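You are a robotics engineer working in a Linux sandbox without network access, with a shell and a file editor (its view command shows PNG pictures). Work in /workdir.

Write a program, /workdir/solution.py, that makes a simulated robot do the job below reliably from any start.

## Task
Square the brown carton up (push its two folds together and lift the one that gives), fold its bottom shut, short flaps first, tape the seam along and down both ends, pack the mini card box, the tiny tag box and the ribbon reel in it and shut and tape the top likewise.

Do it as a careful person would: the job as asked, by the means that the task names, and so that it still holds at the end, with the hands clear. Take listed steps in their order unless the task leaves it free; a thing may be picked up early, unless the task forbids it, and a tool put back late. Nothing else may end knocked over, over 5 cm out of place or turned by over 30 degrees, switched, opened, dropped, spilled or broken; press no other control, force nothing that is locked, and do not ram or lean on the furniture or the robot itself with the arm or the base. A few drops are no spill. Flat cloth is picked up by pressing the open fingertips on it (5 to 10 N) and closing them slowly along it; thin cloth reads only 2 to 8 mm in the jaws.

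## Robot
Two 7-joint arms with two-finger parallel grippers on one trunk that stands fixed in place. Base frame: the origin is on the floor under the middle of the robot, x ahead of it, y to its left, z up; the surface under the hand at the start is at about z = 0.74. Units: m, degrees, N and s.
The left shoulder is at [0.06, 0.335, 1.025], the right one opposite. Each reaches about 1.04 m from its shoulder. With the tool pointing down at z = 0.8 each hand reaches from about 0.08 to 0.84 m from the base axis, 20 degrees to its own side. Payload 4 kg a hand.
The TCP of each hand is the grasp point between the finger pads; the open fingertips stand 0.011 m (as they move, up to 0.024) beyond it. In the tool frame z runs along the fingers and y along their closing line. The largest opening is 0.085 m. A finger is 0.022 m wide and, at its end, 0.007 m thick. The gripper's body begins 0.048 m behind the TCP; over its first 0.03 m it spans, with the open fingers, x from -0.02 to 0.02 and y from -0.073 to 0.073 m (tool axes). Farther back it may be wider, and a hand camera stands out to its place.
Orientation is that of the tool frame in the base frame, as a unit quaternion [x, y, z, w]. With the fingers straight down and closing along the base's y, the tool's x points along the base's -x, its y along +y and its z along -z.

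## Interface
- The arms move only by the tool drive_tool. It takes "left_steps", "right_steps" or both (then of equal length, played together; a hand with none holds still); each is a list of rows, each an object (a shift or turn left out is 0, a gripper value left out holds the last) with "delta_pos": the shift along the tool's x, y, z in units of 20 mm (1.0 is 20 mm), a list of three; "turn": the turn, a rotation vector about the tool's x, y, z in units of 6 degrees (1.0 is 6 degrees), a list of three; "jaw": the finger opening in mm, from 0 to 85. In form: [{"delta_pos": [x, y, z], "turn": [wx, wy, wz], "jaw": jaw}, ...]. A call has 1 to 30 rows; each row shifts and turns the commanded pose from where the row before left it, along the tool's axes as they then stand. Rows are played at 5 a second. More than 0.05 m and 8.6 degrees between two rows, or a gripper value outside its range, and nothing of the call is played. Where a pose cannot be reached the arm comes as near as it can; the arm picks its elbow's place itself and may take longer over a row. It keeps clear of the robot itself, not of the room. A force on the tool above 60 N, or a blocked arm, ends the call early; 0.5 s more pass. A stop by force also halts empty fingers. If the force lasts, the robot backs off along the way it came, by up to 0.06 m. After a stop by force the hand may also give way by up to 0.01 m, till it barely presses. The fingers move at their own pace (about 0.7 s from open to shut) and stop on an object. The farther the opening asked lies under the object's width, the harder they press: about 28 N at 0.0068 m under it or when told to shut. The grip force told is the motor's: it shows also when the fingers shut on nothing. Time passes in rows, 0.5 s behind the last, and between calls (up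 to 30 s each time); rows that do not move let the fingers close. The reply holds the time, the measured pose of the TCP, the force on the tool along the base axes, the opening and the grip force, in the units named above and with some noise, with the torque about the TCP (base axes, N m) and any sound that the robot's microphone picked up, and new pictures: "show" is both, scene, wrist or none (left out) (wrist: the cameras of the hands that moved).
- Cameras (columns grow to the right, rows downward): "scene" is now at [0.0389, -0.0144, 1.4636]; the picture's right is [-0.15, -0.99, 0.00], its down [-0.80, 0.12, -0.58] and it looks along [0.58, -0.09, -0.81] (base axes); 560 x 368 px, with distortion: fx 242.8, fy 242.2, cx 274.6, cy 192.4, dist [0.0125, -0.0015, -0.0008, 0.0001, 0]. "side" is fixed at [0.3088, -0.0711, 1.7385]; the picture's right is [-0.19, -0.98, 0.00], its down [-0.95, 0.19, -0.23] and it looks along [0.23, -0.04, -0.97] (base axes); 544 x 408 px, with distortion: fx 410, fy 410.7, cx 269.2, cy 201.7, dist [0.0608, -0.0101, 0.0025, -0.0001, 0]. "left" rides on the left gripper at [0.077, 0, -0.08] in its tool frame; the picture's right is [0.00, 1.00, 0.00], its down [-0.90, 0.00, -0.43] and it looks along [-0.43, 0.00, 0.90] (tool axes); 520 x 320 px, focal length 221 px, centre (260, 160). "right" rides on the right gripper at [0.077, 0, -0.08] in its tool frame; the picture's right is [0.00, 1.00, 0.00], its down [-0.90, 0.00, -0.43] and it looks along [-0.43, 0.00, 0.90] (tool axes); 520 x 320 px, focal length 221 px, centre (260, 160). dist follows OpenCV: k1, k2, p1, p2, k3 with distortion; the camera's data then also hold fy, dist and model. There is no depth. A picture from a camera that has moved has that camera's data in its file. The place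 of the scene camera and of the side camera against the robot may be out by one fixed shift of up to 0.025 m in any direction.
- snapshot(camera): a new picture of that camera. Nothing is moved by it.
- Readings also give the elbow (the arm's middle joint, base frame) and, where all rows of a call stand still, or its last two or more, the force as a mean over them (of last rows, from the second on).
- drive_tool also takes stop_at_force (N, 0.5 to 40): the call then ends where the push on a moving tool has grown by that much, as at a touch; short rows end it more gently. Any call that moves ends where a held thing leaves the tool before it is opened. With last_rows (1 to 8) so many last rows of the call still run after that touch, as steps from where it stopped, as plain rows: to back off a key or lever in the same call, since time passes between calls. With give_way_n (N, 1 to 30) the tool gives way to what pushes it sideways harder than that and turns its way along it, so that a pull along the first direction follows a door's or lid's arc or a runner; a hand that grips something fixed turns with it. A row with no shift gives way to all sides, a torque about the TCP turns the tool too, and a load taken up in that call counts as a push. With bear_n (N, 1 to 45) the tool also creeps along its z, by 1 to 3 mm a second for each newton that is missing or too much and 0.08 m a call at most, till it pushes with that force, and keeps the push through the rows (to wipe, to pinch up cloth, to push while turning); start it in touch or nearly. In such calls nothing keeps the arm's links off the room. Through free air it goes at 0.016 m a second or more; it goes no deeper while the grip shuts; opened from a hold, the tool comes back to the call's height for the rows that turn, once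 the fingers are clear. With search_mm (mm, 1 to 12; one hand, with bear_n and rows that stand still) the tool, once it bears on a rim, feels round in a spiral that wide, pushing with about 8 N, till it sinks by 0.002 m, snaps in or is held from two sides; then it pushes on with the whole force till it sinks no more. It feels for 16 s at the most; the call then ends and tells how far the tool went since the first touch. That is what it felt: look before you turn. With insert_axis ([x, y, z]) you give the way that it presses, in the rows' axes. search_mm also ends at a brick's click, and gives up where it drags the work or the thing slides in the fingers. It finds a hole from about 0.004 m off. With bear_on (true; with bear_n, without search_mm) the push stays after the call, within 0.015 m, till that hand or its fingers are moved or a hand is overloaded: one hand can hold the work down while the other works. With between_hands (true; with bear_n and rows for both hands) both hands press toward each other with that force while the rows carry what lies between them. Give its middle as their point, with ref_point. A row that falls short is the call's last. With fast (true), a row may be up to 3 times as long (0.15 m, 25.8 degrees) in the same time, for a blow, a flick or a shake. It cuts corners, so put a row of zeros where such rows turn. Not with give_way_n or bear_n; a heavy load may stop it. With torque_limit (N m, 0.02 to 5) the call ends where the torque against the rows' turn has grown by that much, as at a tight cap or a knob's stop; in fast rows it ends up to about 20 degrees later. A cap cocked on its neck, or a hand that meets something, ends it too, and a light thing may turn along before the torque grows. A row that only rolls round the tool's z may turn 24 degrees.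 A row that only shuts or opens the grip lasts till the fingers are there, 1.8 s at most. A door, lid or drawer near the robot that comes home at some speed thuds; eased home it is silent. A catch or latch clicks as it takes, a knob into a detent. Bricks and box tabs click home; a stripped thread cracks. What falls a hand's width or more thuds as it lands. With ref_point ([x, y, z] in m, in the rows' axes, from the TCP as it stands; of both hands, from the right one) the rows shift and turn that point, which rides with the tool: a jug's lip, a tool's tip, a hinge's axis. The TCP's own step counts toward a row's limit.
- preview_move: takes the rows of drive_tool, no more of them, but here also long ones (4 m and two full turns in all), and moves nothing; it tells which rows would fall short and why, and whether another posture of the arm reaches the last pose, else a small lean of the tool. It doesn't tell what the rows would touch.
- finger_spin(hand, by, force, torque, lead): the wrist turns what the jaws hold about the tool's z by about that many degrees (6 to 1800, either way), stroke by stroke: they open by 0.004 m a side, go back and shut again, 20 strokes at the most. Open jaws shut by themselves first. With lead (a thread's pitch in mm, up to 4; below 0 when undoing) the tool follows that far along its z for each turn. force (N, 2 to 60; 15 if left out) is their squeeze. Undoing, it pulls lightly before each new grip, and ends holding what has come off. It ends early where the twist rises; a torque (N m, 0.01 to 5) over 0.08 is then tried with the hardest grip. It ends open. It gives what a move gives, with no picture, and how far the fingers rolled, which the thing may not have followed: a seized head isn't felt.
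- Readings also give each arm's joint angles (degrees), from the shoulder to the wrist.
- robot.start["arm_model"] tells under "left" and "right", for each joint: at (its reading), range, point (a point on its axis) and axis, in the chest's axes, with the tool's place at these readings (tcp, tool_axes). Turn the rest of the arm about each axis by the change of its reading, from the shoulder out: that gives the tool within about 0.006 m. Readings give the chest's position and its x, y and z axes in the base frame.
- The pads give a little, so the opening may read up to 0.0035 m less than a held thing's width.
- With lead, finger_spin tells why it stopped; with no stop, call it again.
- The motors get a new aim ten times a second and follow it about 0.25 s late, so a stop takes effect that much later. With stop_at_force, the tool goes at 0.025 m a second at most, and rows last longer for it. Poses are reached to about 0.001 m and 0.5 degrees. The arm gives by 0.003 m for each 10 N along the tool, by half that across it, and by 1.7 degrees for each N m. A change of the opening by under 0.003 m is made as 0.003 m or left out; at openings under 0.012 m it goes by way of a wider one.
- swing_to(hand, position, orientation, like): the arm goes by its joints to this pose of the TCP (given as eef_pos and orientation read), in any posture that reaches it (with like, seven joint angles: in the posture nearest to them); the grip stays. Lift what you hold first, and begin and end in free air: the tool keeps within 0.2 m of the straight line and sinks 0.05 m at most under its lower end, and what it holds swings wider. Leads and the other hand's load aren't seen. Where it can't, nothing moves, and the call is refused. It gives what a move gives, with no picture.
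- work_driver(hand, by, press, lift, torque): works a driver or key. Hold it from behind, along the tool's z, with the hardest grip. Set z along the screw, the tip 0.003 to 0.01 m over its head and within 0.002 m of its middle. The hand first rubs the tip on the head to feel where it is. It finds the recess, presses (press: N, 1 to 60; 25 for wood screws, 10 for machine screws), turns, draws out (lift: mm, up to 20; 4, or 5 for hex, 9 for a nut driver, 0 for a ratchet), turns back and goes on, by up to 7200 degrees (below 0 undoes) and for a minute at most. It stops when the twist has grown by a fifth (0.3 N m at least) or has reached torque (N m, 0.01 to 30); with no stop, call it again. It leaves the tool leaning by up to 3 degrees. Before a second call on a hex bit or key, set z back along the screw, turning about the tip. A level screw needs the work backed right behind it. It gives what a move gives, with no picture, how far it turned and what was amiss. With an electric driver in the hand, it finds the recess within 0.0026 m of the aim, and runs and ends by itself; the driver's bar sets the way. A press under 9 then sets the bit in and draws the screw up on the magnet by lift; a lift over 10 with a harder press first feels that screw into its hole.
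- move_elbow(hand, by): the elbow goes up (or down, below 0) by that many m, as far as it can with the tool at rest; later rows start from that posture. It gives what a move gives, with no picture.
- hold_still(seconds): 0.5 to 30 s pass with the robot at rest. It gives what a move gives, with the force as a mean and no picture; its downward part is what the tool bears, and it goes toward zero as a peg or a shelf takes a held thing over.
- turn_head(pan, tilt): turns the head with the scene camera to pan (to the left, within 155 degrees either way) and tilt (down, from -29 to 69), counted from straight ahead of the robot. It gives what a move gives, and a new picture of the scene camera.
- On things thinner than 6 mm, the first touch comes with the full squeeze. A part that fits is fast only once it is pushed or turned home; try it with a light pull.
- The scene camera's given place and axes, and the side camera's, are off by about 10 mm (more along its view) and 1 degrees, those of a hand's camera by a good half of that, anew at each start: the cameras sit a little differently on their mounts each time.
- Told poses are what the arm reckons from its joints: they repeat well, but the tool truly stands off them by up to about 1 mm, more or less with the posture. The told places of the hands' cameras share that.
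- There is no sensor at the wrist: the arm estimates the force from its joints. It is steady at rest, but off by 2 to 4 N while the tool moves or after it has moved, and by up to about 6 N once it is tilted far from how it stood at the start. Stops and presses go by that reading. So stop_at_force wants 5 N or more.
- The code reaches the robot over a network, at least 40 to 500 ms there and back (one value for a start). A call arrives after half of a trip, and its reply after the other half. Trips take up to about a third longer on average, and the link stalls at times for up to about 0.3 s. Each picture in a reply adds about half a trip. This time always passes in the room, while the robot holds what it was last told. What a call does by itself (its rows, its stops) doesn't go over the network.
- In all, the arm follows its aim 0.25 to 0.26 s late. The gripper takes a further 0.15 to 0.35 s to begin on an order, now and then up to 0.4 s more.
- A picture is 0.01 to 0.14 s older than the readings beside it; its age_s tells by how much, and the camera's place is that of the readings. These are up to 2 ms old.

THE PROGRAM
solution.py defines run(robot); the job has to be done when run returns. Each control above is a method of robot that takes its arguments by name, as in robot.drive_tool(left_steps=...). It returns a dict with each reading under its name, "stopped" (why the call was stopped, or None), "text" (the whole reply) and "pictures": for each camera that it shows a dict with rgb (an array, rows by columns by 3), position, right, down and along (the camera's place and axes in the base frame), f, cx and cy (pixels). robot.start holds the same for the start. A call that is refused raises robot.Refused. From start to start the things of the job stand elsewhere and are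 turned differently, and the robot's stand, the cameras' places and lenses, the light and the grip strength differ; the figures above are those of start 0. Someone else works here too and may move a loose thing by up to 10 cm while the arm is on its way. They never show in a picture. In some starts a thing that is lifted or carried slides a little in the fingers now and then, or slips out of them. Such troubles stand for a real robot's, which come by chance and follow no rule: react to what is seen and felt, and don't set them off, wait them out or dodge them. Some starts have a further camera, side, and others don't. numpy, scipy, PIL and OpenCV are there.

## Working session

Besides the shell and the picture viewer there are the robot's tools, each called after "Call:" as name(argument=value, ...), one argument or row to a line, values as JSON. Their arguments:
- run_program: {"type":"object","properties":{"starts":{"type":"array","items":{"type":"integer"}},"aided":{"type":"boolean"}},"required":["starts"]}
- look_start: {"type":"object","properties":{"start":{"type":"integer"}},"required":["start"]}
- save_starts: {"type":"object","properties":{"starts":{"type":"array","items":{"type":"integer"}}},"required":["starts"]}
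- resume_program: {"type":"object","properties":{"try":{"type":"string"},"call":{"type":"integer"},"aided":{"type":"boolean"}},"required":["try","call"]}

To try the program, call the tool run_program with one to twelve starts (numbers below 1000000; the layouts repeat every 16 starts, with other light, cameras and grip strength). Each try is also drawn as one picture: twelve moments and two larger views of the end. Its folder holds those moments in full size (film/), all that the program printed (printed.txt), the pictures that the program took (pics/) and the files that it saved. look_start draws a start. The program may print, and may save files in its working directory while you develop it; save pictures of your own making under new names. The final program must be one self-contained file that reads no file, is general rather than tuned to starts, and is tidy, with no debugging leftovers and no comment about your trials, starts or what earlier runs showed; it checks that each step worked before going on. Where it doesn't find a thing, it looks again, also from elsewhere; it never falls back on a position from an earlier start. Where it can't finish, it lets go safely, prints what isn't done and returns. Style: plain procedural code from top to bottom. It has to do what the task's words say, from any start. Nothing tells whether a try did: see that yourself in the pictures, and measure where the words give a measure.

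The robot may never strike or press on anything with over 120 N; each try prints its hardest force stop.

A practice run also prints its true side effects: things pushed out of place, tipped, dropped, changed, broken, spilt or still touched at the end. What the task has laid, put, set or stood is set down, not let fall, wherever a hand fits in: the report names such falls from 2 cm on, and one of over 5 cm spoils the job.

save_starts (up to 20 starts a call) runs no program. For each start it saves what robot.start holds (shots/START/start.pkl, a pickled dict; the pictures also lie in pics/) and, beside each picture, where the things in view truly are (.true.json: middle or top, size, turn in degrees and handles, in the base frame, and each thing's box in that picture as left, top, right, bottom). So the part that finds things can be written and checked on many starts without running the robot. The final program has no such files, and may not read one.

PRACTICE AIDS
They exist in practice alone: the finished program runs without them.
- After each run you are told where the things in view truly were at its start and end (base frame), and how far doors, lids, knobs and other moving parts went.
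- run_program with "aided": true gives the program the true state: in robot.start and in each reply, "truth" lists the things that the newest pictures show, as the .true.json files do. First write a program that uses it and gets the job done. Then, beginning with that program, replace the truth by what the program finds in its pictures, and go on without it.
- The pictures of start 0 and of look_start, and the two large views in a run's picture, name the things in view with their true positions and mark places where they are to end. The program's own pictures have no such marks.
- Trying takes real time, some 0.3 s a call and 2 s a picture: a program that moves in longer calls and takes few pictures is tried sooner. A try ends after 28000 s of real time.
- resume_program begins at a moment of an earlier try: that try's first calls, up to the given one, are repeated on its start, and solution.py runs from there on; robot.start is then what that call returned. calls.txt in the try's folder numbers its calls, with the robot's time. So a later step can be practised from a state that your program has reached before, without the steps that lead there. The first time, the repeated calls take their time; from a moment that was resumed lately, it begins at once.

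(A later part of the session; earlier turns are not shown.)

```bash
cd /workdir && cat p2_stub.py p3_job.py
```

```text
def rim_height(box):
    return TABLE + HEIGHT + (FLAP + 0.0005 if box["stand"] == "inverted" else 0.0025)


def table_room(point):
    l = state['leaflet']; x, y, _ = (point - l['centre']) @ yawed(l['yaw'])
    d = np.array([abs(x) - .21, -.0965 - y])
    return np.linalg.norm(np.maximum(d, 0)) + min(d.max(), 0)


def gun_discs(gun):
    spots = ((-0.14, -0.017, 0.016), (-0.10, -0.017, 0.02), (-0.06, -0.017, 0.02), (0.037, 0.0075, 0.058), (0.10, -0.03, 0.025), (0.14, -0.05, 0.016))
    return [(*(gun["centre"] + yawed(gun["yaw"]) @ vec(x, y, 0))[:2], radius) for x, y, radius in spots]


def item_discs(name, item):
    length, width, _ = ITEMS[name]
    radius = width / 2 * (1 if name == "ribbon reel" else 1.2)
    return [(*(item["centre"] + side * (length - width) / 2 * heading(item["yaw"]))[:2], radius) for side in (-1, 1)]


def box_viewpoint(box):
    height = {"lying": 0.07 * sin(box["angle"]), "inverted": 0.125, "upright": 0.08}[box["stand"]]
    axes = hand_axes(heading(-75), heading(105), 36)
    return at_height(box["centre"], TABLE + height) - 0.27 * axes[:, 2], axes, 85


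# ---------------------------------------------------------------- choosing room on the table

def clearance(centre, yaw, half_length, half_width, discs):
    """The gap between a rectangle and the nearest of the discs (x, y, radius)."""
    local = np.abs((discs[:, :2] - centre[:2]) @ yawed(yaw)[:2, :2]) - (half_length, half_width)
    return (np.linalg.norm(np.maximum(local, 0), axis=1) + np.minimum(local.max(axis=1), 0) - discs[:, 2]).min()


def lack(room, wanted):
    return max(0.0, wanted - room)


def loose_things(but=None):
    return np.array([disc for name, discs in state["discs"].items() if name != but for disc in discs])


def squaring_place(flat):
    """The middle and yaw at which the flat carton is best squared: where it lies, if there is room."""
    discs, middle, yaw = loose_things(), flat["centre"], wrapped(flat["yaw"] + 90) - 90

    def cost(shift, new_yaw):
        centre, along, across = middle + shift, heading(new_yaw), heading(new_yaw + 90)
        crowding = sum(lack(clearance(middle + shift * share, yaw + (new_yaw - yaw) * share ** 2,
                                      0.165, 0.114, discs), 0.002) for share in np.linspace(0.125, 1, 8)) / 4
        crowding += lack(clearance(centre - 0.182 * along, new_yaw, 0.018, 0.033, discs), 0.003)
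        crowding += lack(clearance(centre + 0.19 * along, new_yaw, 0.025, 0.07, discs), 0.005)
        crowding += sum(lack(table_room(centre + x * along + y * across), room)
                        for x, y, room in ((-0.17, 0, 0.02), (0, -0.08, 0), (-0.16, 0.114, 0), (0.16, 0.114, 0.01)))
        for hand, x in (("left", -0.17), ("right", 0.16)):
            span = np.linalg.norm((centre + x * along - shoulder(hand))[:2])
            crowding += lack(span, 0.30) + lack(0.60, span)
        effort = np.linalg.norm(shift) + 0.001 * abs(new_yaw - yaw)
        best_yaw = -93 + 70 * ((centre + WIDTH / 2 * along)[1] + 0.22)
        return crowding + 0.002 * lack(13, abs(new_yaw - best_yaw)) + 0.03 * effort + 0.002 * (effort > 0)

    options = itertools.product([vec(x, y, 0) for x in np.arange(-5, 6) * 0.02 for y in np.arange(-8, 6) * 0.015],
                                (yaw, -82, -92, -102))
    shift, new_yaw = min(options, key=lambda option: cost(*option))
    return middle + shift, new_yaw


def working_place():
    """Where the carton stands for the rest of the job, and the yaw of its seam.

    The right arm can draw the gun over it only along a line that passes just inside its shoulder.
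    """
    discs, places = loose_things(), []
    for span, bearing, skew in itertools.product(np.arange(0.425, 0.48, 0.01), range(16, 38, 2), (2, 4, 6, 8, 10)):
        centre, yaw = at_height(shoulder("right"), 0) + span * heading(bearing), 180 + bearing - skew
        roll, wrist = centre - 0.18 * heading(yaw), centre - 0.15 * heading(yaw) + 0.31 * heading(yaw + 90)
        cost = lack(clearance(centre, 0, 0, 0, discs), 0.125) + lack(table_room(centre), 0.13)
        cost += lack(table_room(roll), -0.005) + lack(table_room(wrist), -0.05)
        cost += 0.1 * abs(span - 0.465) + 0.0001 * abs(bearing - 20) + 0.001 * abs(skew - 4 - 75 * (span - 0.43))
        places.append((cost, centre, yaw))
    return min(places, key=lambda place: place[0])[1:]


# ---------------------------------------------------------------- squaring the carton

def slide_flat(flat, middle, yaw):
    """Slides the flat carton over the table under the fingertips of both hands."""
    start, start_yaw = flat["centre"], wrapped(flat["yaw"] + 90) - 90

    def pose(hand, share, lift):
        along = heading(start_yaw + (yaw - start_yaw) * share ** 2)
        outward, top = (along, 0.0117) if hand == "right" else (-along, 0.0085)
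        point = at_height(start + (middle - start) * share + 0.115 * outward, TABLE + top + lift)
        ahead = at_height(point - shoulder(hand), 0)
        return touching(point, UP, hand_axes(-along, unit(ahead), np.clip(130 * (0.40 - np.linalg.norm(ahead)), 0, 18)))

    for hand in HANDS:
        reach(hand, [pose(hand, 0, 0.06), pose(hand, 0, 0), pose(hand, 1, 0)])
    move_both(pose, [(0, 0.01)], step=0.02)
    move_both(pose, [(0, -0.005)], step=0.004)
    move_both(pose, [(share, -0.005) for share in np.linspace(0.1, 1, 10)], step=0.008, turn=4)
    move_both(pose, [(1, 0.05)], step=0.02)


def square_up(flat):
    """Pushes the two folds together, lifts the right one and bends the walls past square, so that they stay."""
    along, across, opened = heading(flat["yaw"]), heading(flat["yaw"] + 90), flat["angle"]
    left_fold = at_height(flat["centre"], TABLE) - along * (LENGTH + WIDTH * cos(opened)) / 2

    def fingers(hand, x, z, lean):
        outward = 1 if hand == "right" else -1
        axes = about(across, outward * lean) @ yawed(flat["yaw"]) @ DOWN
        edge = left_fold + x * along + z * UP
        return edge - axes[:, 2] * tip_length(50) - outward * 0.011 * axes[:, 0], axes, 50

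    def slide(angle):
        return WIDTH * max(0, cos(opened) - cos(min(angle, 90))) if angle > 16 else 0

    def stop(angle, lean, back=0.0, lift=0.0):
        x = 0.0015 + slide(angle) - 0.003 * sin(angle) * (angle > 16) * (1 if angle < 60 else 0.7)
        return fingers("left", x - back, 0.0012 + 0.022 * sin(lean) + lift, lean)

    def arc(angle, press, lift=0.0):
        radius = WIDTH - press
        return fingers("right", slide(angle) + LENGTH + radius * cos(angle), CARD + radius * sin(angle) + lift, 8)

    first = max(opened, 2)
    reach("left", [stop(0, 6, 0.011, 0.06), stop(0, 6), stop(90, 22)])
    reach("right", [arc(first, -0.015, 0.06), arc(first, 0), arc(90, 0), arc(133, 0)])
    if go({"left": [stop(0, 6, 0.011, 0.01)], "right": [arc(first, -0.015, 0.01)]}, step=0.008, feel=10):
        raise Trouble("something lies beside a fold")
    go({"left": [stop(0, 6, 0.007), stop(0, 6)], "right": [arc(first, -0.010), arc(first, 0.004)]}, step=0.004)
    for angle, press in ((4, 0.008), (8, 0.012), (12, 0.015), (16, 0.015)):
        if angle > opened:
            move("right", arc(angle, press), step=0.005)
    for angle, lean, press in ((22, 6, 0.011), (30, 6, 0.010), (45, 6, 0.008), (60, 10, 0.007), (70, 16, 0.006),
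                               (80, 20, 0.006), (90, 22, 0.006)):
        if angle > opened:
            go({"left": [stop(angle, lean)], "right": [arc(angle, press)]}, step=0.008, turn=5)
    move("left", stop(90, 22, 0.03), stop(90, 20, 0.06, 0.1), stop(90, 20, 0.18, 0.22))
    for angle, press in ((100, 0.004), (110, 0.002), (120, -0.001), (133, -0.002)):
        move("right", arc(angle, press), step=0.008)
    wait(90)
    move("right", arc(120, -0.001), arc(110, 0.002), arc(100, 0.003), arc(88, 0.002), step=0.008)
    move("right", arc(88, -0.02), step=0.004)
    move("right", arc(88, -0.02, 0.08))
    return {"stand": "lying", "centre": at_height(left_fold + along * (slide(90) + LENGTH / 2), 0),
            "yaw": flat["yaw"], "angle": 87}


# ---------------------------------------------------------------- moving the squared carton

def carry(start, end, half, rolls):
    """Squeezes the carton between the shut fingertips of both hands, rolls it about that line and sets it down.

    start and end are the point midway between the fingertips and the yaw of the line from left to right.
    """
    def pose(hand, point, yaw, roll, tilt, out):
        inward = heading(yaw) * (1 if hand == "left" else -1)
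        level = about(heading(yaw), roll) @ np.column_stack([UP, np.cross(inward, UP), inward])
        edge = (0.011 * abs(cos(roll)) + 0.007 * abs(sin(roll))) * UP
        tilting = about(np.cross(UP, inward), tilt)
        return point - inward * (half + out) + edge - tilting @ (edge + 0.024 * inward), tilting @ level, 0

    (source, yaw), (target, new_yaw), (roll, new_roll) = start, end, rolls
    tilt, squeeze = 40, -0.005
    above = (source + 0.13 * UP, yaw, roll, tilt, 0.05)
    if roll == new_roll:
        aloft = [(source + 0.02 * UP, yaw, roll, tilt), (target + 0.02 * UP, new_yaw, roll, tilt)]
    else:
        free, free_yaw = vec(0.47, -0.17, TABLE + 0.19), yaw + wrapped(-88 - yaw)
        aloft = [(at_height(source, free[2]), yaw, roll, tilt), (free, free_yaw, roll, tilt), (free, free_yaw, roll, 0),
                 (free, free_yaw, (roll + new_roll) / 2, 0), (free, free_yaw, new_roll, 0),
                 (free, free_yaw, new_roll, tilt), (at_height(target, free[2]), new_yaw, new_roll, tilt)]
    aloft = [(*station, squeeze) for station in aloft]
    down = (target - 0.002 * UP, new_yaw, new_roll, tilt)
    away = (target + 0.15 * UP, new_yaw, new_roll, tilt, 0.05)
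    for hand in HANDS:
        reach(hand, [pose(hand, *station) for station in [above, (source, yaw, roll, tilt, 0), *aloft, (*down, 0), away]])
    move_both(pose, [(source, yaw, roll, tilt, 0.025)], step=0.025)
    move_both(pose, [(source, yaw, roll, tilt, squeeze)], step=0.004)
    move_both(pose, aloft + [(target + 0.008 * UP, new_yaw, new_roll, tilt, squeeze)], step=0.012, turn=5.5)
    move_both(pose, [(*down, squeeze), (*down, 0.012)], step=0.003)
    move_both(pose, [(*down, 0.04), away])


def stand_up(box):
    """Stands the lying tube on its top flaps, where it has room to be turned."""
    spot, _ = state["place"] = working_place()
    carry((at_height(box["centre"], TABLE + 0.071), box["yaw"]),
          (at_height(spot, TABLE + FLAP + HEIGHT / 2), -85), LENGTH / 2 + CARD, (90, 0))
    return {"stand": "inverted", "centre": spot, "yaw": 95, "angle": box["angle"], "flaps": (0, 0, 0, 0)}


def turn_lengthwise(box):
    """Turns the standing tube by a long flap till its seam runs toward the robot."""
    spot, travel = state["place"]
    yaw = box["yaw"]

    def pose(share, z, opening):
        now = yaw + (travel - yaw) * min(1, share)
        centre = box["centre"] + (spot - box["centre"]) * max(0, share - 1)
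        flap = centre + (WIDTH + CARD) / 2 * heading(now + 90)
        return at_height(flap, rim_height(box) + FLAP + z), yawed(now) @ DOWN, opening

    reach("right", [pose(0, 0.05, 44), pose(0, 0, 44), pose(1, 0, 44), pose(2, 0, 44)])
    move("right", pose(0, -0.005, 44), step=0.015)
    set_jaws("right", 0)
    move("right", *[pose(share, -0.004, 0) for share in (0.17, 0.33, 0.5, 0.67, 0.83, 1, 2)], step=0.01, turn=5)
    set_jaws("right", 44)
    move("right", pose(2, 0.06, 44))
    return {**box, "centre": spot, "yaw": travel}


def turn_over(box):
    """Turns the carton onto its taped bottom."""
    spot, travel = state["place"]
    carry((at_height(box["centre"], TABLE + 0.084), box["yaw"] + 90), (at_height(spot, TABLE + 0.079), travel + 90),
          WIDTH / 2 + CARD, (90, -90))
    return {"stand": "upright", "centre": spot, "yaw": travel, "angle": 180 - box["angle"], "flaps": (0, 0, 0, 0)}


def out_of_place(box):
    spot, travel = state["place"]
    return np.linalg.norm(box["centre"] - spot) > 0.02 or abs(wrapped(box["yaw"] - travel, 180)) > 6


def put_in_place(box):
    spot, travel = state["place"]
    grip = rim_height(box) - 0.025
    carry((at_height(box["centre"], grip), box["yaw"] + 90), (at_height(spot, grip), travel + 90),
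          WIDTH / 2 + CARD, (90, 90))
    return {**box, "centre": spot, "yaw": travel}


# ---------------------------------------------------------------- folding the flaps

def box_frame(box):
    """The middle of the upper rim, the way along the seam toward the robot, and the way to the robot's right."""
    return at_height(box["centre"], rim_height(box)), heading(box["yaw"]), heading(box["yaw"] + 90)


def on_flap(hinge, outward, angle, distance, axes, off=0.0):
    """The shut fingertips on the outer face of a flap that is folded in by an angle."""
    normal = outward * cos(angle) + UP * sin(angle)
    point = hinge + distance * (UP * cos(angle) - outward * sin(angle))
    return touching(point + normal * (CARD + off), normal, axes)


def fold_short_flaps(box, deepest, seconds):
    """Bends both short flaps past flat and holds them there till they keep the fold."""
    rim, along, across = box_frame(box)

    def pose(hand, angle, off=0.0, lift=0.0):
        outward, axes = -along, hand_axes(-along)
        if hand == "left":
            aside = about(along, np.interp(angle, (50, 130), (14, 0)))
            outward, axes = along, aside @ hand_axes(-along, along, np.interp(angle, (110, 150), (24, 19)))
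        return on_flap(rim + outward * LENGTH / 2 + (lift - 0.0045) * UP, outward, angle, 0.05, axes, off)

    first = min(box["flaps"][:2])
    for hand in ("right", "left"):
        reach(hand, [pose(hand, first, 0.02, 0.06), pose(hand, first), pose(hand, deepest)])
    move_both(pose, [(first, 0.02)], step=0.02)
    move_both(pose, [(angle,) for angle in np.linspace(first, deepest, 11)], step=0.008)
    wait(seconds)
    move_both(pose, [(angle,) for angle in np.linspace(deepest, 80, 5)] + [(60, 0, 0.07)], step=0.012)
    return {**box, "flaps": (88, 88, *box["flaps"][2:])}


def fold_long_flaps(box):
    """Folds both long flaps flat and holds them, so that they spring back only part of the way."""
    rim, _, across = box_frame(box)

    def pose(hand, angle, off=0.0, lift=0.0):
        outward = across if hand == "right" else -across
        hinge = rim + outward * WIDTH / 2 + lift * UP
        return on_flap(hinge, outward, angle, 0.045, hand_axes(outward, outward, 25), off)

    first = min(box["flaps"][2:])
    for hand in HANDS:
        reach(hand, [pose(hand, first, 0.03, 0.06), pose(hand, first), pose(hand, 90)])
    move_both(pose, [(first, 0.02)], step=0.02)
    move_both(pose, [(angle,) for angle in np.linspace(first, 90, 8)] + [(90, -0.004)], step=0.007)
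    wait(30)
    move_both(pose, [(75,), (60,), (45,), (30, 0.03, 0.03), (0, 0.08, 0.08)], step=0.015)
    return {**box, "flaps": (*box["flaps"][:2], 52, 52)}


def spread_long_flaps(box):
    """Bends both long flaps outward, to make room for the hand."""
    rim, _, across = box_frame(box)

    def pose(hand, angle, inside=0.0, lift=0.0):
        outward = across if hand == "right" else -across
        normal = outward * cos(angle) + UP * sin(angle)
        point = rim + outward * WIDTH / 2 + 0.05 * (UP * cos(angle) - outward * sin(angle)) + lift * UP
        return touching(point - normal * inside, -normal, hand_axes(outward, outward, 15))

    for hand in HANDS:
        reach(hand, [pose(hand, 0, -0.02, 0.08), pose(hand, 0, 0.02), pose(hand, -50)])
    move_both(pose, [(0, 0.022, 0.04), (0, 0.022)], step=0.02)
    move_both(pose, [(0,), (-17,), (-34,), (-50,)], step=0.008)
    wait(2)
    move_both(pose, [(-20,), (0, 0.005, 0.01), (0, 0, 0.07), (0, -0.10, 0.12)], step=0.015)
    return {**box, "flaps": (0, 0, -25, -25)}


# ---------------------------------------------------------------- taping

def gun_axes(travel, tilt):
    """The gun upright on the line of travel: nose down at tilt 0, and ahead of the handle above 0."""
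    along = heading(travel)
    nose, roll_side = along * sin(tilt) - UP * cos(tilt), -along * cos(tilt) - UP * sin(tilt)
    return np.column_stack([nose, roll_side, np.cross(nose, roll_side)])


def gun_grasp(gun):
    axes = yawed(gun["yaw"])
    return at_height(gun["centre"], TABLE + 0.032) + axes @ GUN_GRIP, axes @ yawed(180) @ DOWN


def gun_rest(lift=0.0):
    """Where the gun hangs between table and carton; lift raises the fingers above level."""
    return vec(0.42, -0.42, 1.12), gun_axes(175, 0) @ pitched(lift) @ yawed(180) @ DOWN


def holds_gun():
    return 17 < gap("right") < 30


def take_gun():
    """Takes the gun by its handle and lets its own weight set it square in the fingers."""
    gun = find_gun()
    grasp = gun_grasp(gun)
    state.setdefault("gun home", grasp)
    reach("right", [(*shifted(grasp, 0.07 * UP), 50), grasp, shifted(grasp, 0.25 * UP), gun_rest(-70), gun_rest(60)])
    if move("right", grasp, step=0.008, feel=10):
        raise Trouble("the fingers met something over the gun's handle")
    set_jaws("right", 0)
    wait(0.5)
    if not holds_gun():
        set_jaws("right", 50)
        raise Trouble("the fingers missed the gun's handle")
    move("right", shifted(grasp, 0.12 * UP), step=0.01)
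    move("right", shifted(grasp, 0.25 * UP), gun_rest(-70), gun_rest(), step=0.03, turn=6)
    for lift in (50, 58, 66):
        move("right", gun_rest(lift), turn=6)
        move("right", gun_rest(), turn=6)
        if not holds_gun():
            raise Trouble("the gun slipped out of the fingers")
        if gun_in_hand()["droop"] < 10:
            break


def put_gun_back():
    grasp = state["gun home"]
    move("right", gun_rest(), gun_rest(-70), shifted(grasp, 0.25 * UP), step=0.03, turn=6)
    move("right", shifted(grasp, 0.14 * UP), step=0.03)
    move("right", grasp, step=0.008)
    set_jaws("right", 50)
    move("right", shifted(grasp, 0.12 * UP))


def lay_tape(box):
    """Rolls the tape up the far end, along the seam and down the near end, and cuts it there."""
    def gun_pose(x, z, tilt):
        rim, along, _ = box_frame(box)
        axes = gun_axes(box["yaw"], tilt)
        return rim + x * along + (z + 0.0025) * UP + axes @ held["tcp"], axes @ held["tool"]

    def hold(z):
        rim, along, _ = box_frame(box)
        return touching(rim + 0.078 * along + (CARD + z) * UP, UP, hand_axes(-along, along, 22), 48)

    def pin(z, out=0.0):
        rim, along, across = box_frame(box)
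        point = rim - 0.068 * along - (0.053 + out) * across + (CARD + z) * UP
        return touching(point, UP, hand_axes(-along, -across, 45))

    wall = LENGTH / 2 + CARD
    off_wall = wall + ROLLER_RADIUS
    aside = shifted(hold(0.06), -0.15 * heading(box["yaw"] + 90))
    if not HELD:
        reach("left", [hold(0.09), hold(0), aside, pin(0.05, 0.05), pin(0)])
        move("left", hold(0.05), step=0.008)
    move("left", hold(-0.012), step=0.008)
    box = {**box, "flaps": (90, 90, 90, 90)}
    box = find_box(box, stay=True)
    held = gun_in_hand()

    move("right", gun_pose(-0.13, 0.07, 0), gun_pose(-0.125, -0.055, PHI), step=0.025)
    move("right", gun_pose(PRESS - off_wall, -0.055, PHI), step=0.004)
    wait(0.5)
    move("right", gun_pose(PRESS - off_wall, -0.008, PHI), step=0.006)
    move("right", *[gun_pose(-wall - radius * cos(angle), radius * sin(angle) - 0.002, PHI)
                    for angle, radius in ((29, 0.005), (57, 0.007), (90, 0.009))], step=0.004)
    move("right", gun_pose(-0.07, 0.007, 0), gun_pose(0, 0.007, 0), step=0.008, turn=4)

    move("left", hold(0.03), aside, pin(0.05, 0.05), pin(0.015), step=0.03, turn=6)
    move("left", pin(-0.016), step=0.006)
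    look_at_far_end(box)
    held = gun_in_hand()

    move("right", gun_pose(0.09, 0.008, 0), step=0.008)
    move("right", gun_pose(0.10, 0.013, 0), gun_pose(0.112, 0.016, -58), step=0.008, turn=5)
    held = gun_in_hand()
    move("right", gun_pose(0.12, 0.005, -58), gun_pose(0.118, -0.010, -58), gun_pose(off_wall - 0.006, -0.012, -58),
         step=0.004)
    move("right", gun_pose(off_wall - 0.006, -0.064, -58), step=0.006)
    for tilt in (-48, -40, -33):
        blade = gun_axes(box["yaw"], tilt) @ (GUN_ROLLER - GUN_BLADE) @ heading(box["yaw"])
        move("right", gun_pose(wall - 0.005 + max(ROLLER_RADIUS, blade), -0.064, tilt), step=0.006, turn=3)
    wait(0.5)
    move("right", gun_pose(0.145, -0.06, -36), step=0.006)
    move("right", gun_pose(0.15, 0.05, -25), gun_rest(), step=0.025, turn=6)
    move("left", pin(0.03), pin(0.10, 0.10))
    return box


# ---------------------------------------------------------------- packing

def pack(name, box, end):
    """Picks a thing up and sets it down in the carton: at its near end (1), its far end (-1) or the middle (0)."""
    _, width, height = ITEMS[name]
    item = find_item(name)
    lean, opening = 14, 1000 * width + 24
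    depth = height - 0.002

    def grasp_at(azimuth):
        axes = hand_axes(heading(azimuth), -heading(azimuth), lean)
        return at_height(item["centre"], TABLE + depth) - 0.004 * heading(azimuth), axes, opening

    def inside(z, x=1.0):
        rim, along, across = box_frame(box)
        tilt = 25 * abs(end)
        axes = about(across, -end * 25) @ hand_axes(across, -across, lean)
        floor = TABLE + 2 * CARD + depth * cos(tilt) + width / 2 * sin(tilt)
        return at_height(rim + end * x * (0.0705 - width / 2) * along + 0.005 * across, floor + z), axes

    turns = range(0, 360, 45) if name == "ribbon reel" else (0, 180)
    grasp = max((grasp_at(item["yaw"] + turn) for turn in turns), key=lambda pose: grasp_merit(pose, name))
    reach("left", [shifted(grasp, 0.06 * UP), grasp])
    if move("left", grasp, step=0.008, feel=10):
        raise Trouble(f"the fingers met something over the {name}")
    set_jaws("left", 1000 * width - 5)
    wait(0.5)
    move("left", shifted(aimed("left"), 0.05 * UP), step=0.015)
    check_held(name)
    reach("left", [inside(0.22, 0.7), inside(0)])
    check_held(name)
    box = find_box(box, stay=True)
    move("left", inside(0.15, 0.7))
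    move("left", inside(0.06, 0.7), inside(0.03), inside(0.002), step=0.008, feel=8)
    low = aimed("left")
    if low[0][2] > inside(0.036)[0][2]:
        move("left", inside(0.2, 0.7), step=0.02)
        raise Trouble(f"the {name} met something on its way into the carton")
    set_jaws("left", 1000 * width + (14 if end else 8))
    wait(0.5)
    move("left", shifted(low, -0.035 * low[1][:, 2]), step=0.008)
    move("left", inside(0.08, 0.6), inside(0.2, 0.6), step=0.02)
    return box


def check_held(name):
    if abs(gap("left") - 1000 * ITEMS[name][1] + 1.5) > 3:
        raise Trouble(f"the {name} isn't in the fingers")


def grasp_merit(pose, name):
    """How much room fingers and joints have in a grasp."""
    yaw = np.degrees(np.arctan2(pose[1][1, 1], pose[1][0, 1]))
    room = clearance(pose[0], yaw, pose[2] / 2000 + 0.008, 0.012, loose_things(but=name))
    way = [raised("left", pose), pose]
    margin = max((follow("left", posture, way)[0] for posture in postures("left", way[0])), default=-1)
    return min(margin, 15) - 100 * (margin < 2) - 2000 * lack(room, 0.005)


# ---------------------------------------------------------------- the job

def shut_and_tape(box, deepest, seconds):
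    if out_of_place(box):
        box = find_box(put_in_place(box))
    box = find_box(fold_short_flaps(box, deepest, seconds))
    box = find_box(fold_long_flaps(box))
    take_gun()
    box = lay_tape(find_box(box))
    put_gun_back()
    look_at_tape(box)
    return find_box(box)


def run(robot):
    state.update(robot=robot, readings=dict(robot.start))
    load_arms(robot.start)
    state["aim"] = {hand: measured(hand) for hand in HANDS}
    flat = survey()
    middle, yaw = squaring_place(flat)
    if np.linalg.norm(middle - flat["centre"]) > 0.005 or abs(wrapped(yaw - flat["yaw"])) > 3:
        slide_flat(flat, middle, yaw)
        flat = find_box({**flat, "centre": middle, "yaw": yaw})
    box = find_box(square_up(flat))
    box = find_box(stand_up(box))
    box = find_box(turn_lengthwise(box))
    box = shut_and_tape(box, 150, 15)
    box = find_box(turn_over(box))
    box = find_box(spread_long_flaps(box))
    for name, end in zip(ITEMS, (-1, 1, 0)):
        box = find_box(pack(name, box, end))
    shut_and_tape(box, 133, 150)
    for hand in HANDS:
        park(hand)
```

```bash
cd /workdir && cat st.py devlog.py devtruth.py devarm.py devstage.py dv.py
```

```text
CALL0 = 150
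def stage():
    state['aim']['left'] = shifted(measured('left'), -.005 * UP)
    box = {'stand': 'inverted', 'centre': vec(.497, -.179, 0), 'yaw': 194, 'angle': 88, 'flaps': (90,) * 4}
    def gun_pose(x, z, tilt):
        rim, along, _ = box_frame(box)
        axes = gun_axes(box["yaw"], tilt)
        return rim + x * along + (z + 0.0025) * UP + axes @ held["tcp"], axes @ held["tool"]
    def hold(z):
        rim, along, _ = box_frame(box)
        return touching(rim + 0.078 * along + (CARD + z) * UP, UP, hand_axes(-along, along, 22), 48)
    def pin(z, out=0.0):
        rim, along, across = box_frame(box)
        return touching(rim - 0.062 * along - out * across + (CARD + z) * UP, UP, hand_axes(-along, -across, 45))
    def say(s, pic=True):
        rim, along, across = box_frame(box); F = reading('right', 'force'); T = reading('right', 'ft_torque'); txt = ''
        if pic:
            pics = shoot('right', *(['left'] if pic == 2 else [])); h = true_held(); dump('held', pics, true=h); d = h['roller'] - rim - .0025 * UP
            txt = 'roller %s rot %s box %s %s' % ((vec(d @ along, d @ across, d[2]) * 1e3).round(1), h['rot'].round(1), TRUTH['brown carton inside']['top'][:2], TRUTH['brown carton inside']['yaw'])
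        print('>>', s, 'F', vec(F @ along, F @ across, F[2]).round(1), 'T', round(T @ across, 2), 'g%.1f' % gap('right'), txt)
    wall = LENGTH / 2 + CARD; off_wall = wall + ROLLER_RADIUS
    aside = shifted(hold(0.06), -0.15 * heading(box["yaw"] + 90))
    move("left", hold(-0.010), step=0.008)
    box = find_box(box, stay=True); held = gun_in_hand()
    move("right", gun_pose(-0.13, 0.07, 0), gun_pose(-0.122, -0.062, 10), step=0.025); say('free')
    for z, press in ((-.062, .008), (-.05, .009), (-.04, .011), (-.03, .012), (-.02, .013), (-.008, .014)):
        move("right", gun_pose(press - off_wall, z, 10), step=0.004); say('far %s %s' % (z, press))
    move("right", gun_pose(.002 - wall, 0.004, 10), gun_pose(.003 - wall, 0.014, 10), gun_pose(.005 - wall, 0.014, 0), step=.004, turn=3); say('over')
    move("right", gun_pose(.005 - wall, 0.009, 0), step=.003); say('down')
    move("right", gun_pose(-.05, 0.009, 0), step=.008); say('-50')
    move("right", gun_pose(0.01, 0.009, 0), step=.008); say('10')
    move("left", hold(0.03), aside, pin(0.05, 0.10), pin(0.015, .053), step=0.03, turn=6)
    move("left", pin(-0.012, .053), step=0.006); say('pinned', 2); held = gun_in_hand()
    move("right", gun_pose(0.09, 0.009, 0), step=0.008); say('90')
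    move("left", pin(0.01, .053), pin(0.01, .0), pin(-0.016, .0), step=0.008); say('repinned', 2)
    move("right", gun_pose(0.10, 0.012, 0), gun_pose(0.112, 0.016, -20), step=0.008, turn=5); say('-20')
    move("right", gun_pose(0.116, 0.016, -58), step=0.008, turn=5); say('-58'); held = gun_in_hand()
    move("right", gun_pose(0.118, -0.002, -58), step=0.006); say('free')
    for z, press in ((-.002, .008), (-.015, .010), (-.03, .009), (-.045, .008), (-.064, .008)):
        move("right", gun_pose(off_wall - press, z, -58), step=0.004); say('near %s %s' % (z, press))
    for tilt in (-48, -40, -33):
        blade = gun_axes(box["yaw"], tilt) @ (GUN_ROLLER - GUN_BLADE) @ heading(box["yaw"])
        move("right", gun_pose(wall - 0.007 + max(ROLLER_RADIUS, blade), -0.064, tilt), step=0.006, turn=3); say('tilt %d' % tilt)
    move("right", gun_pose(0.145, -0.06, -36), step=0.006)
    move("right", gun_pose(0.15, 0.05, -25), gun_rest(), step=0.025, turn=6)
    move("left", pin(0.03), pin(0.10, 0.10))
    find_box(box)


# ================= dev: logging
import sys, pickle, time, traceback
np.set_printoptions(precision=4, suppress=True, linewidth=200)
_log = open('log.txt', 'w'); TRUTH = {}; DUMP = []
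def print(*a):
    _log.write(' '.join(str(x) for x in a) + '\n'); _log.flush()
def _where():
    f = sys._getframe(2); names = []
    while f:
        if f.f_code.co_name in globals() and f.f_code.co_name not in ('go', 'move', 'move_both', 'run', '_run', 'shut_and_tape', 'note', 'attempt'): names.append('%s:%d' % (f.f_code.co_name, f.f_lineno))
        f = f.f_back
    return '.'.join(n.split(':')[0] for n in names[:0:-1]) + '.' + (names[0] if names else '')
_note = note
def note(reply):
    for t in reply.get('truth') or []: TRUTH[t['name']] = t
    state['calls'] = state.get('calls', 0) + 1
    return _note(reply)
_go = go
def go(ways, **kw):
    try: return _go(ways, **kw)
    finally:
        r = state['readings']
        for h, w in ways.items():
            p, R = measured(h)
            print(' #%d t%.0f' % (state['calls'], r['time']), _where(), h[0], p.round(3), 'e', ((p - w[-1][0]) * 1000).round().astype(int), '%.1f' % angle_between(R, w[-1][1]), 'F', reading(h, 'force').round().astype(int), 'T', reading(h, 'ft_torque').round(1), 'g%.1f' % gap(h), 'q', reading(h, 'joint angles').round().astype(int))
        if r['stopped']: print('>> STOPPED', r['stopped'])
        for l in r['text'].split('\n'):
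            if 'short' in l or 'sound' in l or 'heard' in l: print('>> TEXT', l[:300])
_swing = swing
def swing(hand, pose, posture):
    _swing(hand, pose, posture); print(' #%d swing' % state['calls'], _where(), hand, posture.round(), reading(hand, 'joint angles').round())
def dump(tag, pics, **extra):
    DUMP.append({'tag': tag, 'call': state['calls'], 'pics': {c: {**{k: v for k, v in p.items() if k != 'rgb'}, 'png': cv2.imencode('.png', np.asarray(p['rgb']))[1].tobytes()} for c, p in pics.items()},
        'truth': dict(TRUTH), 'hands': {h: (*measured(h), gap(h)) for h in HANDS}, **extra})
    if len(DUMP) % 8 == 0: pickle.dump(DUMP, open('dump.pkl', 'wb'))
def true_box(box):
    c = dict(TRUTH['brown carton']); i = TRUTH['brown carton inside']
    if box.get('stand', 'lying') == 'lying' and abs(i['top'][2] - .811) < .002:
        c.update(yaw=i['yaw'], centre=vec(*i['top']) + .04 * heading(i['yaw'] + 90) - .069 * UP)
    X = heading(c['yaw']); Y = np.cross(UP, X)
    d = vec(*TRUTH['brown carton inside']['top']) - c['centre']
    roll = wrapped(np.degrees(np.arctan2(d @ UP, d @ Y) - np.arctan2(0.069, -0.04)))
    for t in state['readings'].get('truth') or []:
        if t['name'][13:] in ('left wall', 'right wall'): state['th'] = t['now']
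        if t['name'][13:] == 'back wall': state['th'] = 180 - t['now']
    th = state.get('th', 2)
    centre = c['centre'] + yawed(c['yaw']) @ about((1, 0, 0), roll) @ vec(0.0675 * cos(th), 0, 0.00175 + 0.0675 * sin(th))
    stand = 'lying' if abs(roll) < 45 else 'inverted' if -135 < roll < 0 else 'upright' if 0 < roll < 135 else 'back'
    yaw = c['yaw'] if stand == 'lying' else box['yaw'] + wrapped(c['yaw'] - box['yaw'], 180)
    return {**box, 'stand': stand, 'centre': at_height(centre, 0), 'yaw': yaw, 'angle': 180 - th if stand == 'upright' else th, 'z': centre[2], 'roll': roll}
def true_flaps():
    return ' '.join('%s=%.0f' % (''.join(w[0] for w in n.split()[2:4]), t['now']) for n, t in sorted(TRUTH.items()) if 'flap' in n and abs(t['now']) > 1.5)
def true_thing(n):
    t = TRUTH[n]; return {'centre': at_height(t['centre'], 0), 'yaw': t['yaw']}
def true_held():
    from scipy.optimize import least_squares
    g = TRUTH['red tape gun']; p, R = measured('right')
    c = vec(*g['centre']); hd = vec(*g['handles'][0]); R0 = R @ (yawed(180) @ DOWN).T
    def res(x):
        G = R0 @ Rotation.from_rotvec(x).as_matrix()
        return np.r_[(G @ vec(-0.0928, -0.017, 0) - (hd - c)) / 0.0005, (np.degrees(np.arccos(G[2, 2])) - g['tilt']) / 0.4, x[0] / 0.03, x[2] / 0.03,
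            wrapped(np.degrees(np.arctan2(G[1, 0], G[0, 0])) - g['yaw']) / 0.4 * np.hypot(G[0, 0], G[1, 0])]
    s = least_squares(res, np.zeros(3)); G = R0 @ Rotation.from_rotvec(s.x).as_matrix()
    return {'droop': np.degrees(s.x[1]), 'tcp': G.T @ (p - c) - GUN_ROLLER, 'tool': G.T @ R, 'rot': np.degrees(s.x), 'roller': c + G @ GUN_ROLLER}
def things_line():
    return ' | '.join('%s %s y%.0f t%.0f' % (n.split()[1], TRUTH[n]['centre'], TRUTH[n]['yaw'], TRUTH[n].get('tilt', 0)) for n in (*ITEMS, 'red tape gun') if n in TRUTH)
_run = run
def run(robot):
    for t in robot.start.get('truth') or []: TRUTH[t['name']] = t
    t0 = time.time()
    try: _run(robot)
    except Exception: print('>> ERROR', traceback.format_exc())
    print('>> END real %.0f s' % (time.time() - t0), things_line(), true_flaps()); pickle.dump(DUMP, open('dump.pkl', 'wb'))
def dev_discs():
    state['discs'] = {n: item_discs(n, true_thing(n)) for n in ITEMS if n in TRUTH}
    if 'red tape gun' in TRUTH: state['discs']['gun'] = gun_discs(true_thing('red tape gun'))


# ================= dev: truth instead of vision
def shoot(*cams):
    return {c: note(state['robot'].snapshot(camera=c))['pictures'][c] for c in cams}
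def survey():
    for h in HANDS: park(h)
    note(state['robot'].turn_head(pan=-12, tilt=54))
    dump('survey', shoot('scene'))
    flat = true_box({'yaw': -90}); print('>> flat', flat, things_line())
    for h in HANDS:
        for a in (-120, 0, 120):
            reach(h, [viewpoint(h, at_height(flat['centre'], TABLE), .29, a)]); dump('calib', shoot(h))
        park(h)
    state['leaflet'] = true_thing('carton leaflet') if 'carton leaflet' in TRUTH else {'centre': vec(.88, -.15, 0), 'yaw': -90}
    return find_box(flat)
def find_box(box, stay=False):
    if not stay:
        if not holds_gun(): park('right')
        reach('left', [box_viewpoint(box)])
    pics = shoot('scene', 'left'); t = true_box(box); dump('box', pics, expect=box, true=t, stay=stay, where=_where())
    dev_discs()
    print('>> #%d t%.0f box' % (state['calls'], state['readings']['time']), t['stand'], t['centre'][:2].round(3), 'z%.3f y%.0f a%.1f' % (t['z'], t['yaw'], t['angle']), 'd', ((t['centre'] - box['centre'])[:2] * 1000).round(), '%.0f' % (t['yaw'] - box['yaw']), true_flaps())
    if t['stand'] != box['stand']: raise Trouble('stand')
    return t
def find_gun():
    g = true_thing('red tape gun'); reach('right', [viewpoint('right', at_height(g['centre'], TABLE + .03), .2)]); dump('gun', shoot('right'))
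    print('>> gun', TRUTH['red tape gun']['centre'], TRUTH['red tape gun']['yaw']); return true_thing('red tape gun')
def find_item(n):
    i = true_thing(n); reach('left', [viewpoint('left', at_height(i['centre'], TABLE + .03), .15)]); dump('item', shoot('left'), name=n)
    print('>> item', things_line()); return true_thing(n)
def gun_in_hand():
    pics = shoot('right'); h = true_held(); dump('held', pics, true=h)
    print('>> #%d held' % state['calls'], (h['tcp'] + GUN_ROLLER).round(4), 'rot', h['rot'].round(1), 'roller', h['roller'].round(3)); return h
def look_at_tape(box): pass
def look_at_far_end(box): dump('far', shoot('left'), true=true_box(box))

ARM0 = {'arm_model': {'left': {'at': [2.69, 26.9, -25.93, 77.91, 11.68, 77.81, 151.36], 'range': [[-175.0, 175.0], [-126.0, 126.0], [-175.0, 175.0], [2.0, 145.0], [-175.0, 175.0], [-117.0, 117.0], [-175.0, 175.0]], 'point': [[0.06, 0.33, -0.1284], [0.0603, 0.3354, 0.0], [0.1556, 0.3373, 0.1876], [0.248, 0.3272, 0.3765], [0.424, 0.224, 0.3338], [0.5148, 0.1742, 0.3114], [0.5148, 0.174, 0.144]], 'axis': [[0.0, 0.0, -1.0], [0.0469, 0.9989, 0.0], [0.4519, -0.0212, 0.8918], [0.4317, 0.88, -0.1978], [0.858, -0.4684, -0.211], [0.4792, 0.8777, 0.0001], [0.0002, 0.0, -1.0]], 'slides': [False, False, False, False, False, False, False], 'tcp': [0.5148, 0.174, 0.0019], 'tool_axes': [[-1.0, -0.0001, -0.0002], [-0.0001, 1.0, 0.0], [0.0002, 0.0, -1.0]]}, 'right': {'at': [-26.63, 42.41, -61.88, 78.33, 37.09, 80.62, 145.52], 'range': [[-175.0, 175.0], [-126.0, 126.0], [-175.0, 175.0], [2.0, 145.0], [-175.0, 175.0], [-117.0, 117.0], [-175.0, 175.0]], 'point': [[0.06, -0.33, -0.1284], [0.0576, -0.3348, 0.0], [0.1816, -0.4041, 0.1553], [0.306, -0.4632, 0.3145], [0.4733, -0.3423, 0.2845], [0.5594, -0.283, 0.2673], [0.5595, -0.2829, 0.0999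]], 'axis': [[0.0, 0.0, 1.0], [0.4483, 0.8939, 0.0], [-0.6029, 0.3023, -0.7383], [-0.3707, 0.7133, 0.5948], [-0.8138, -0.5581, 0.162], [-0.5656, 0.8247, -0.0004], [-0.001, -0.0002, 1.0]], 'slides': [False, False, False, False, False, False, False], 'tcp': [0.5596, -0.2828, -0.0422], 'tool_axes': [[-1.0, 0.0006, -0.001], [0.0006, 1.0, 0.0002], [0.001, 0.0002, -1.0]]}}, 'chest position': [0.0001, -0.0001, 1.0247]}

def _run(robot):
    state.update(robot=robot, readings=dict(robot.start), calls=CALL0)
    load_arms(robot.start if 'arm_model' in robot.start else ARM0)
    state["aim"] = {hand: measured(hand) for hand in HANDS}
    shoot('scene', 'right', 'left')
    state['leaflet'] = true_thing('carton leaflet') if 'carton leaflet' in TRUTH else {'centre': vec(.88, -.15, 0), 'yaw': -90}
    dev_discs()
    stage()
import sys, pickle, cv2, numpy as np
def load(run):
    D = pickle.load(open(f'runs/{run}/dump.pkl', 'rb'))
    for d in D:
        for p in d['pics'].values(): p['rgb'] = cv2.imdecode(np.frombuffer(p['png'], np.uint8), 1)
    return D
def sheet(imgs, cols, out, scale=1):
    imgs = [cv2.resize(i, None, fx=scale, fy=scale, interpolation=cv2.INTER_CUBIC if scale > 1 else cv2.INTER_AREA) for i in imgs]
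    h = max(i.shape[0] for i in imgs); w = max(i.shape[1] for i in imgs)
    M = np.zeros((h * -(-len(imgs) // cols), w * cols, 3), np.uint8)
    for k, i in enumerate(imgs): M[k // cols * h:k // cols * h + i.shape[0], k % cols * w:k % cols * w + i.shape[1]] = i
    cv2.imwrite(out, M[..., ::-1])
if __name__ == '__main__':
    D = load(sys.argv[1])
    if len(sys.argv) == 2: print(' '.join('%d:%s#%d%s' % (i, d['tag'], d['call'], ''.join(c[0] for c in d['pics'])) for i, d in enumerate(D)))
    else:
        imgs = []
        for a in sys.argv[4:]:
            a, _, crop = a.partition('@'); c = {'s': 'scene', 'l': 'left', 'r': 'right'}[a[-1]]; i = D[int(a[:-1])]['pics'][c]['rgb'].copy()
            if crop: l, t, r, b = map(int, crop.split(',')); i = i[t:b, l:r].copy()
            cv2.putText(i, a, (3, 12), 0, .4, (255, 255, 0)); imgs.append(i)
        sheet(imgs, int(sys.argv[2]), 'tmp/v.png', float(sys.argv[3]))
```

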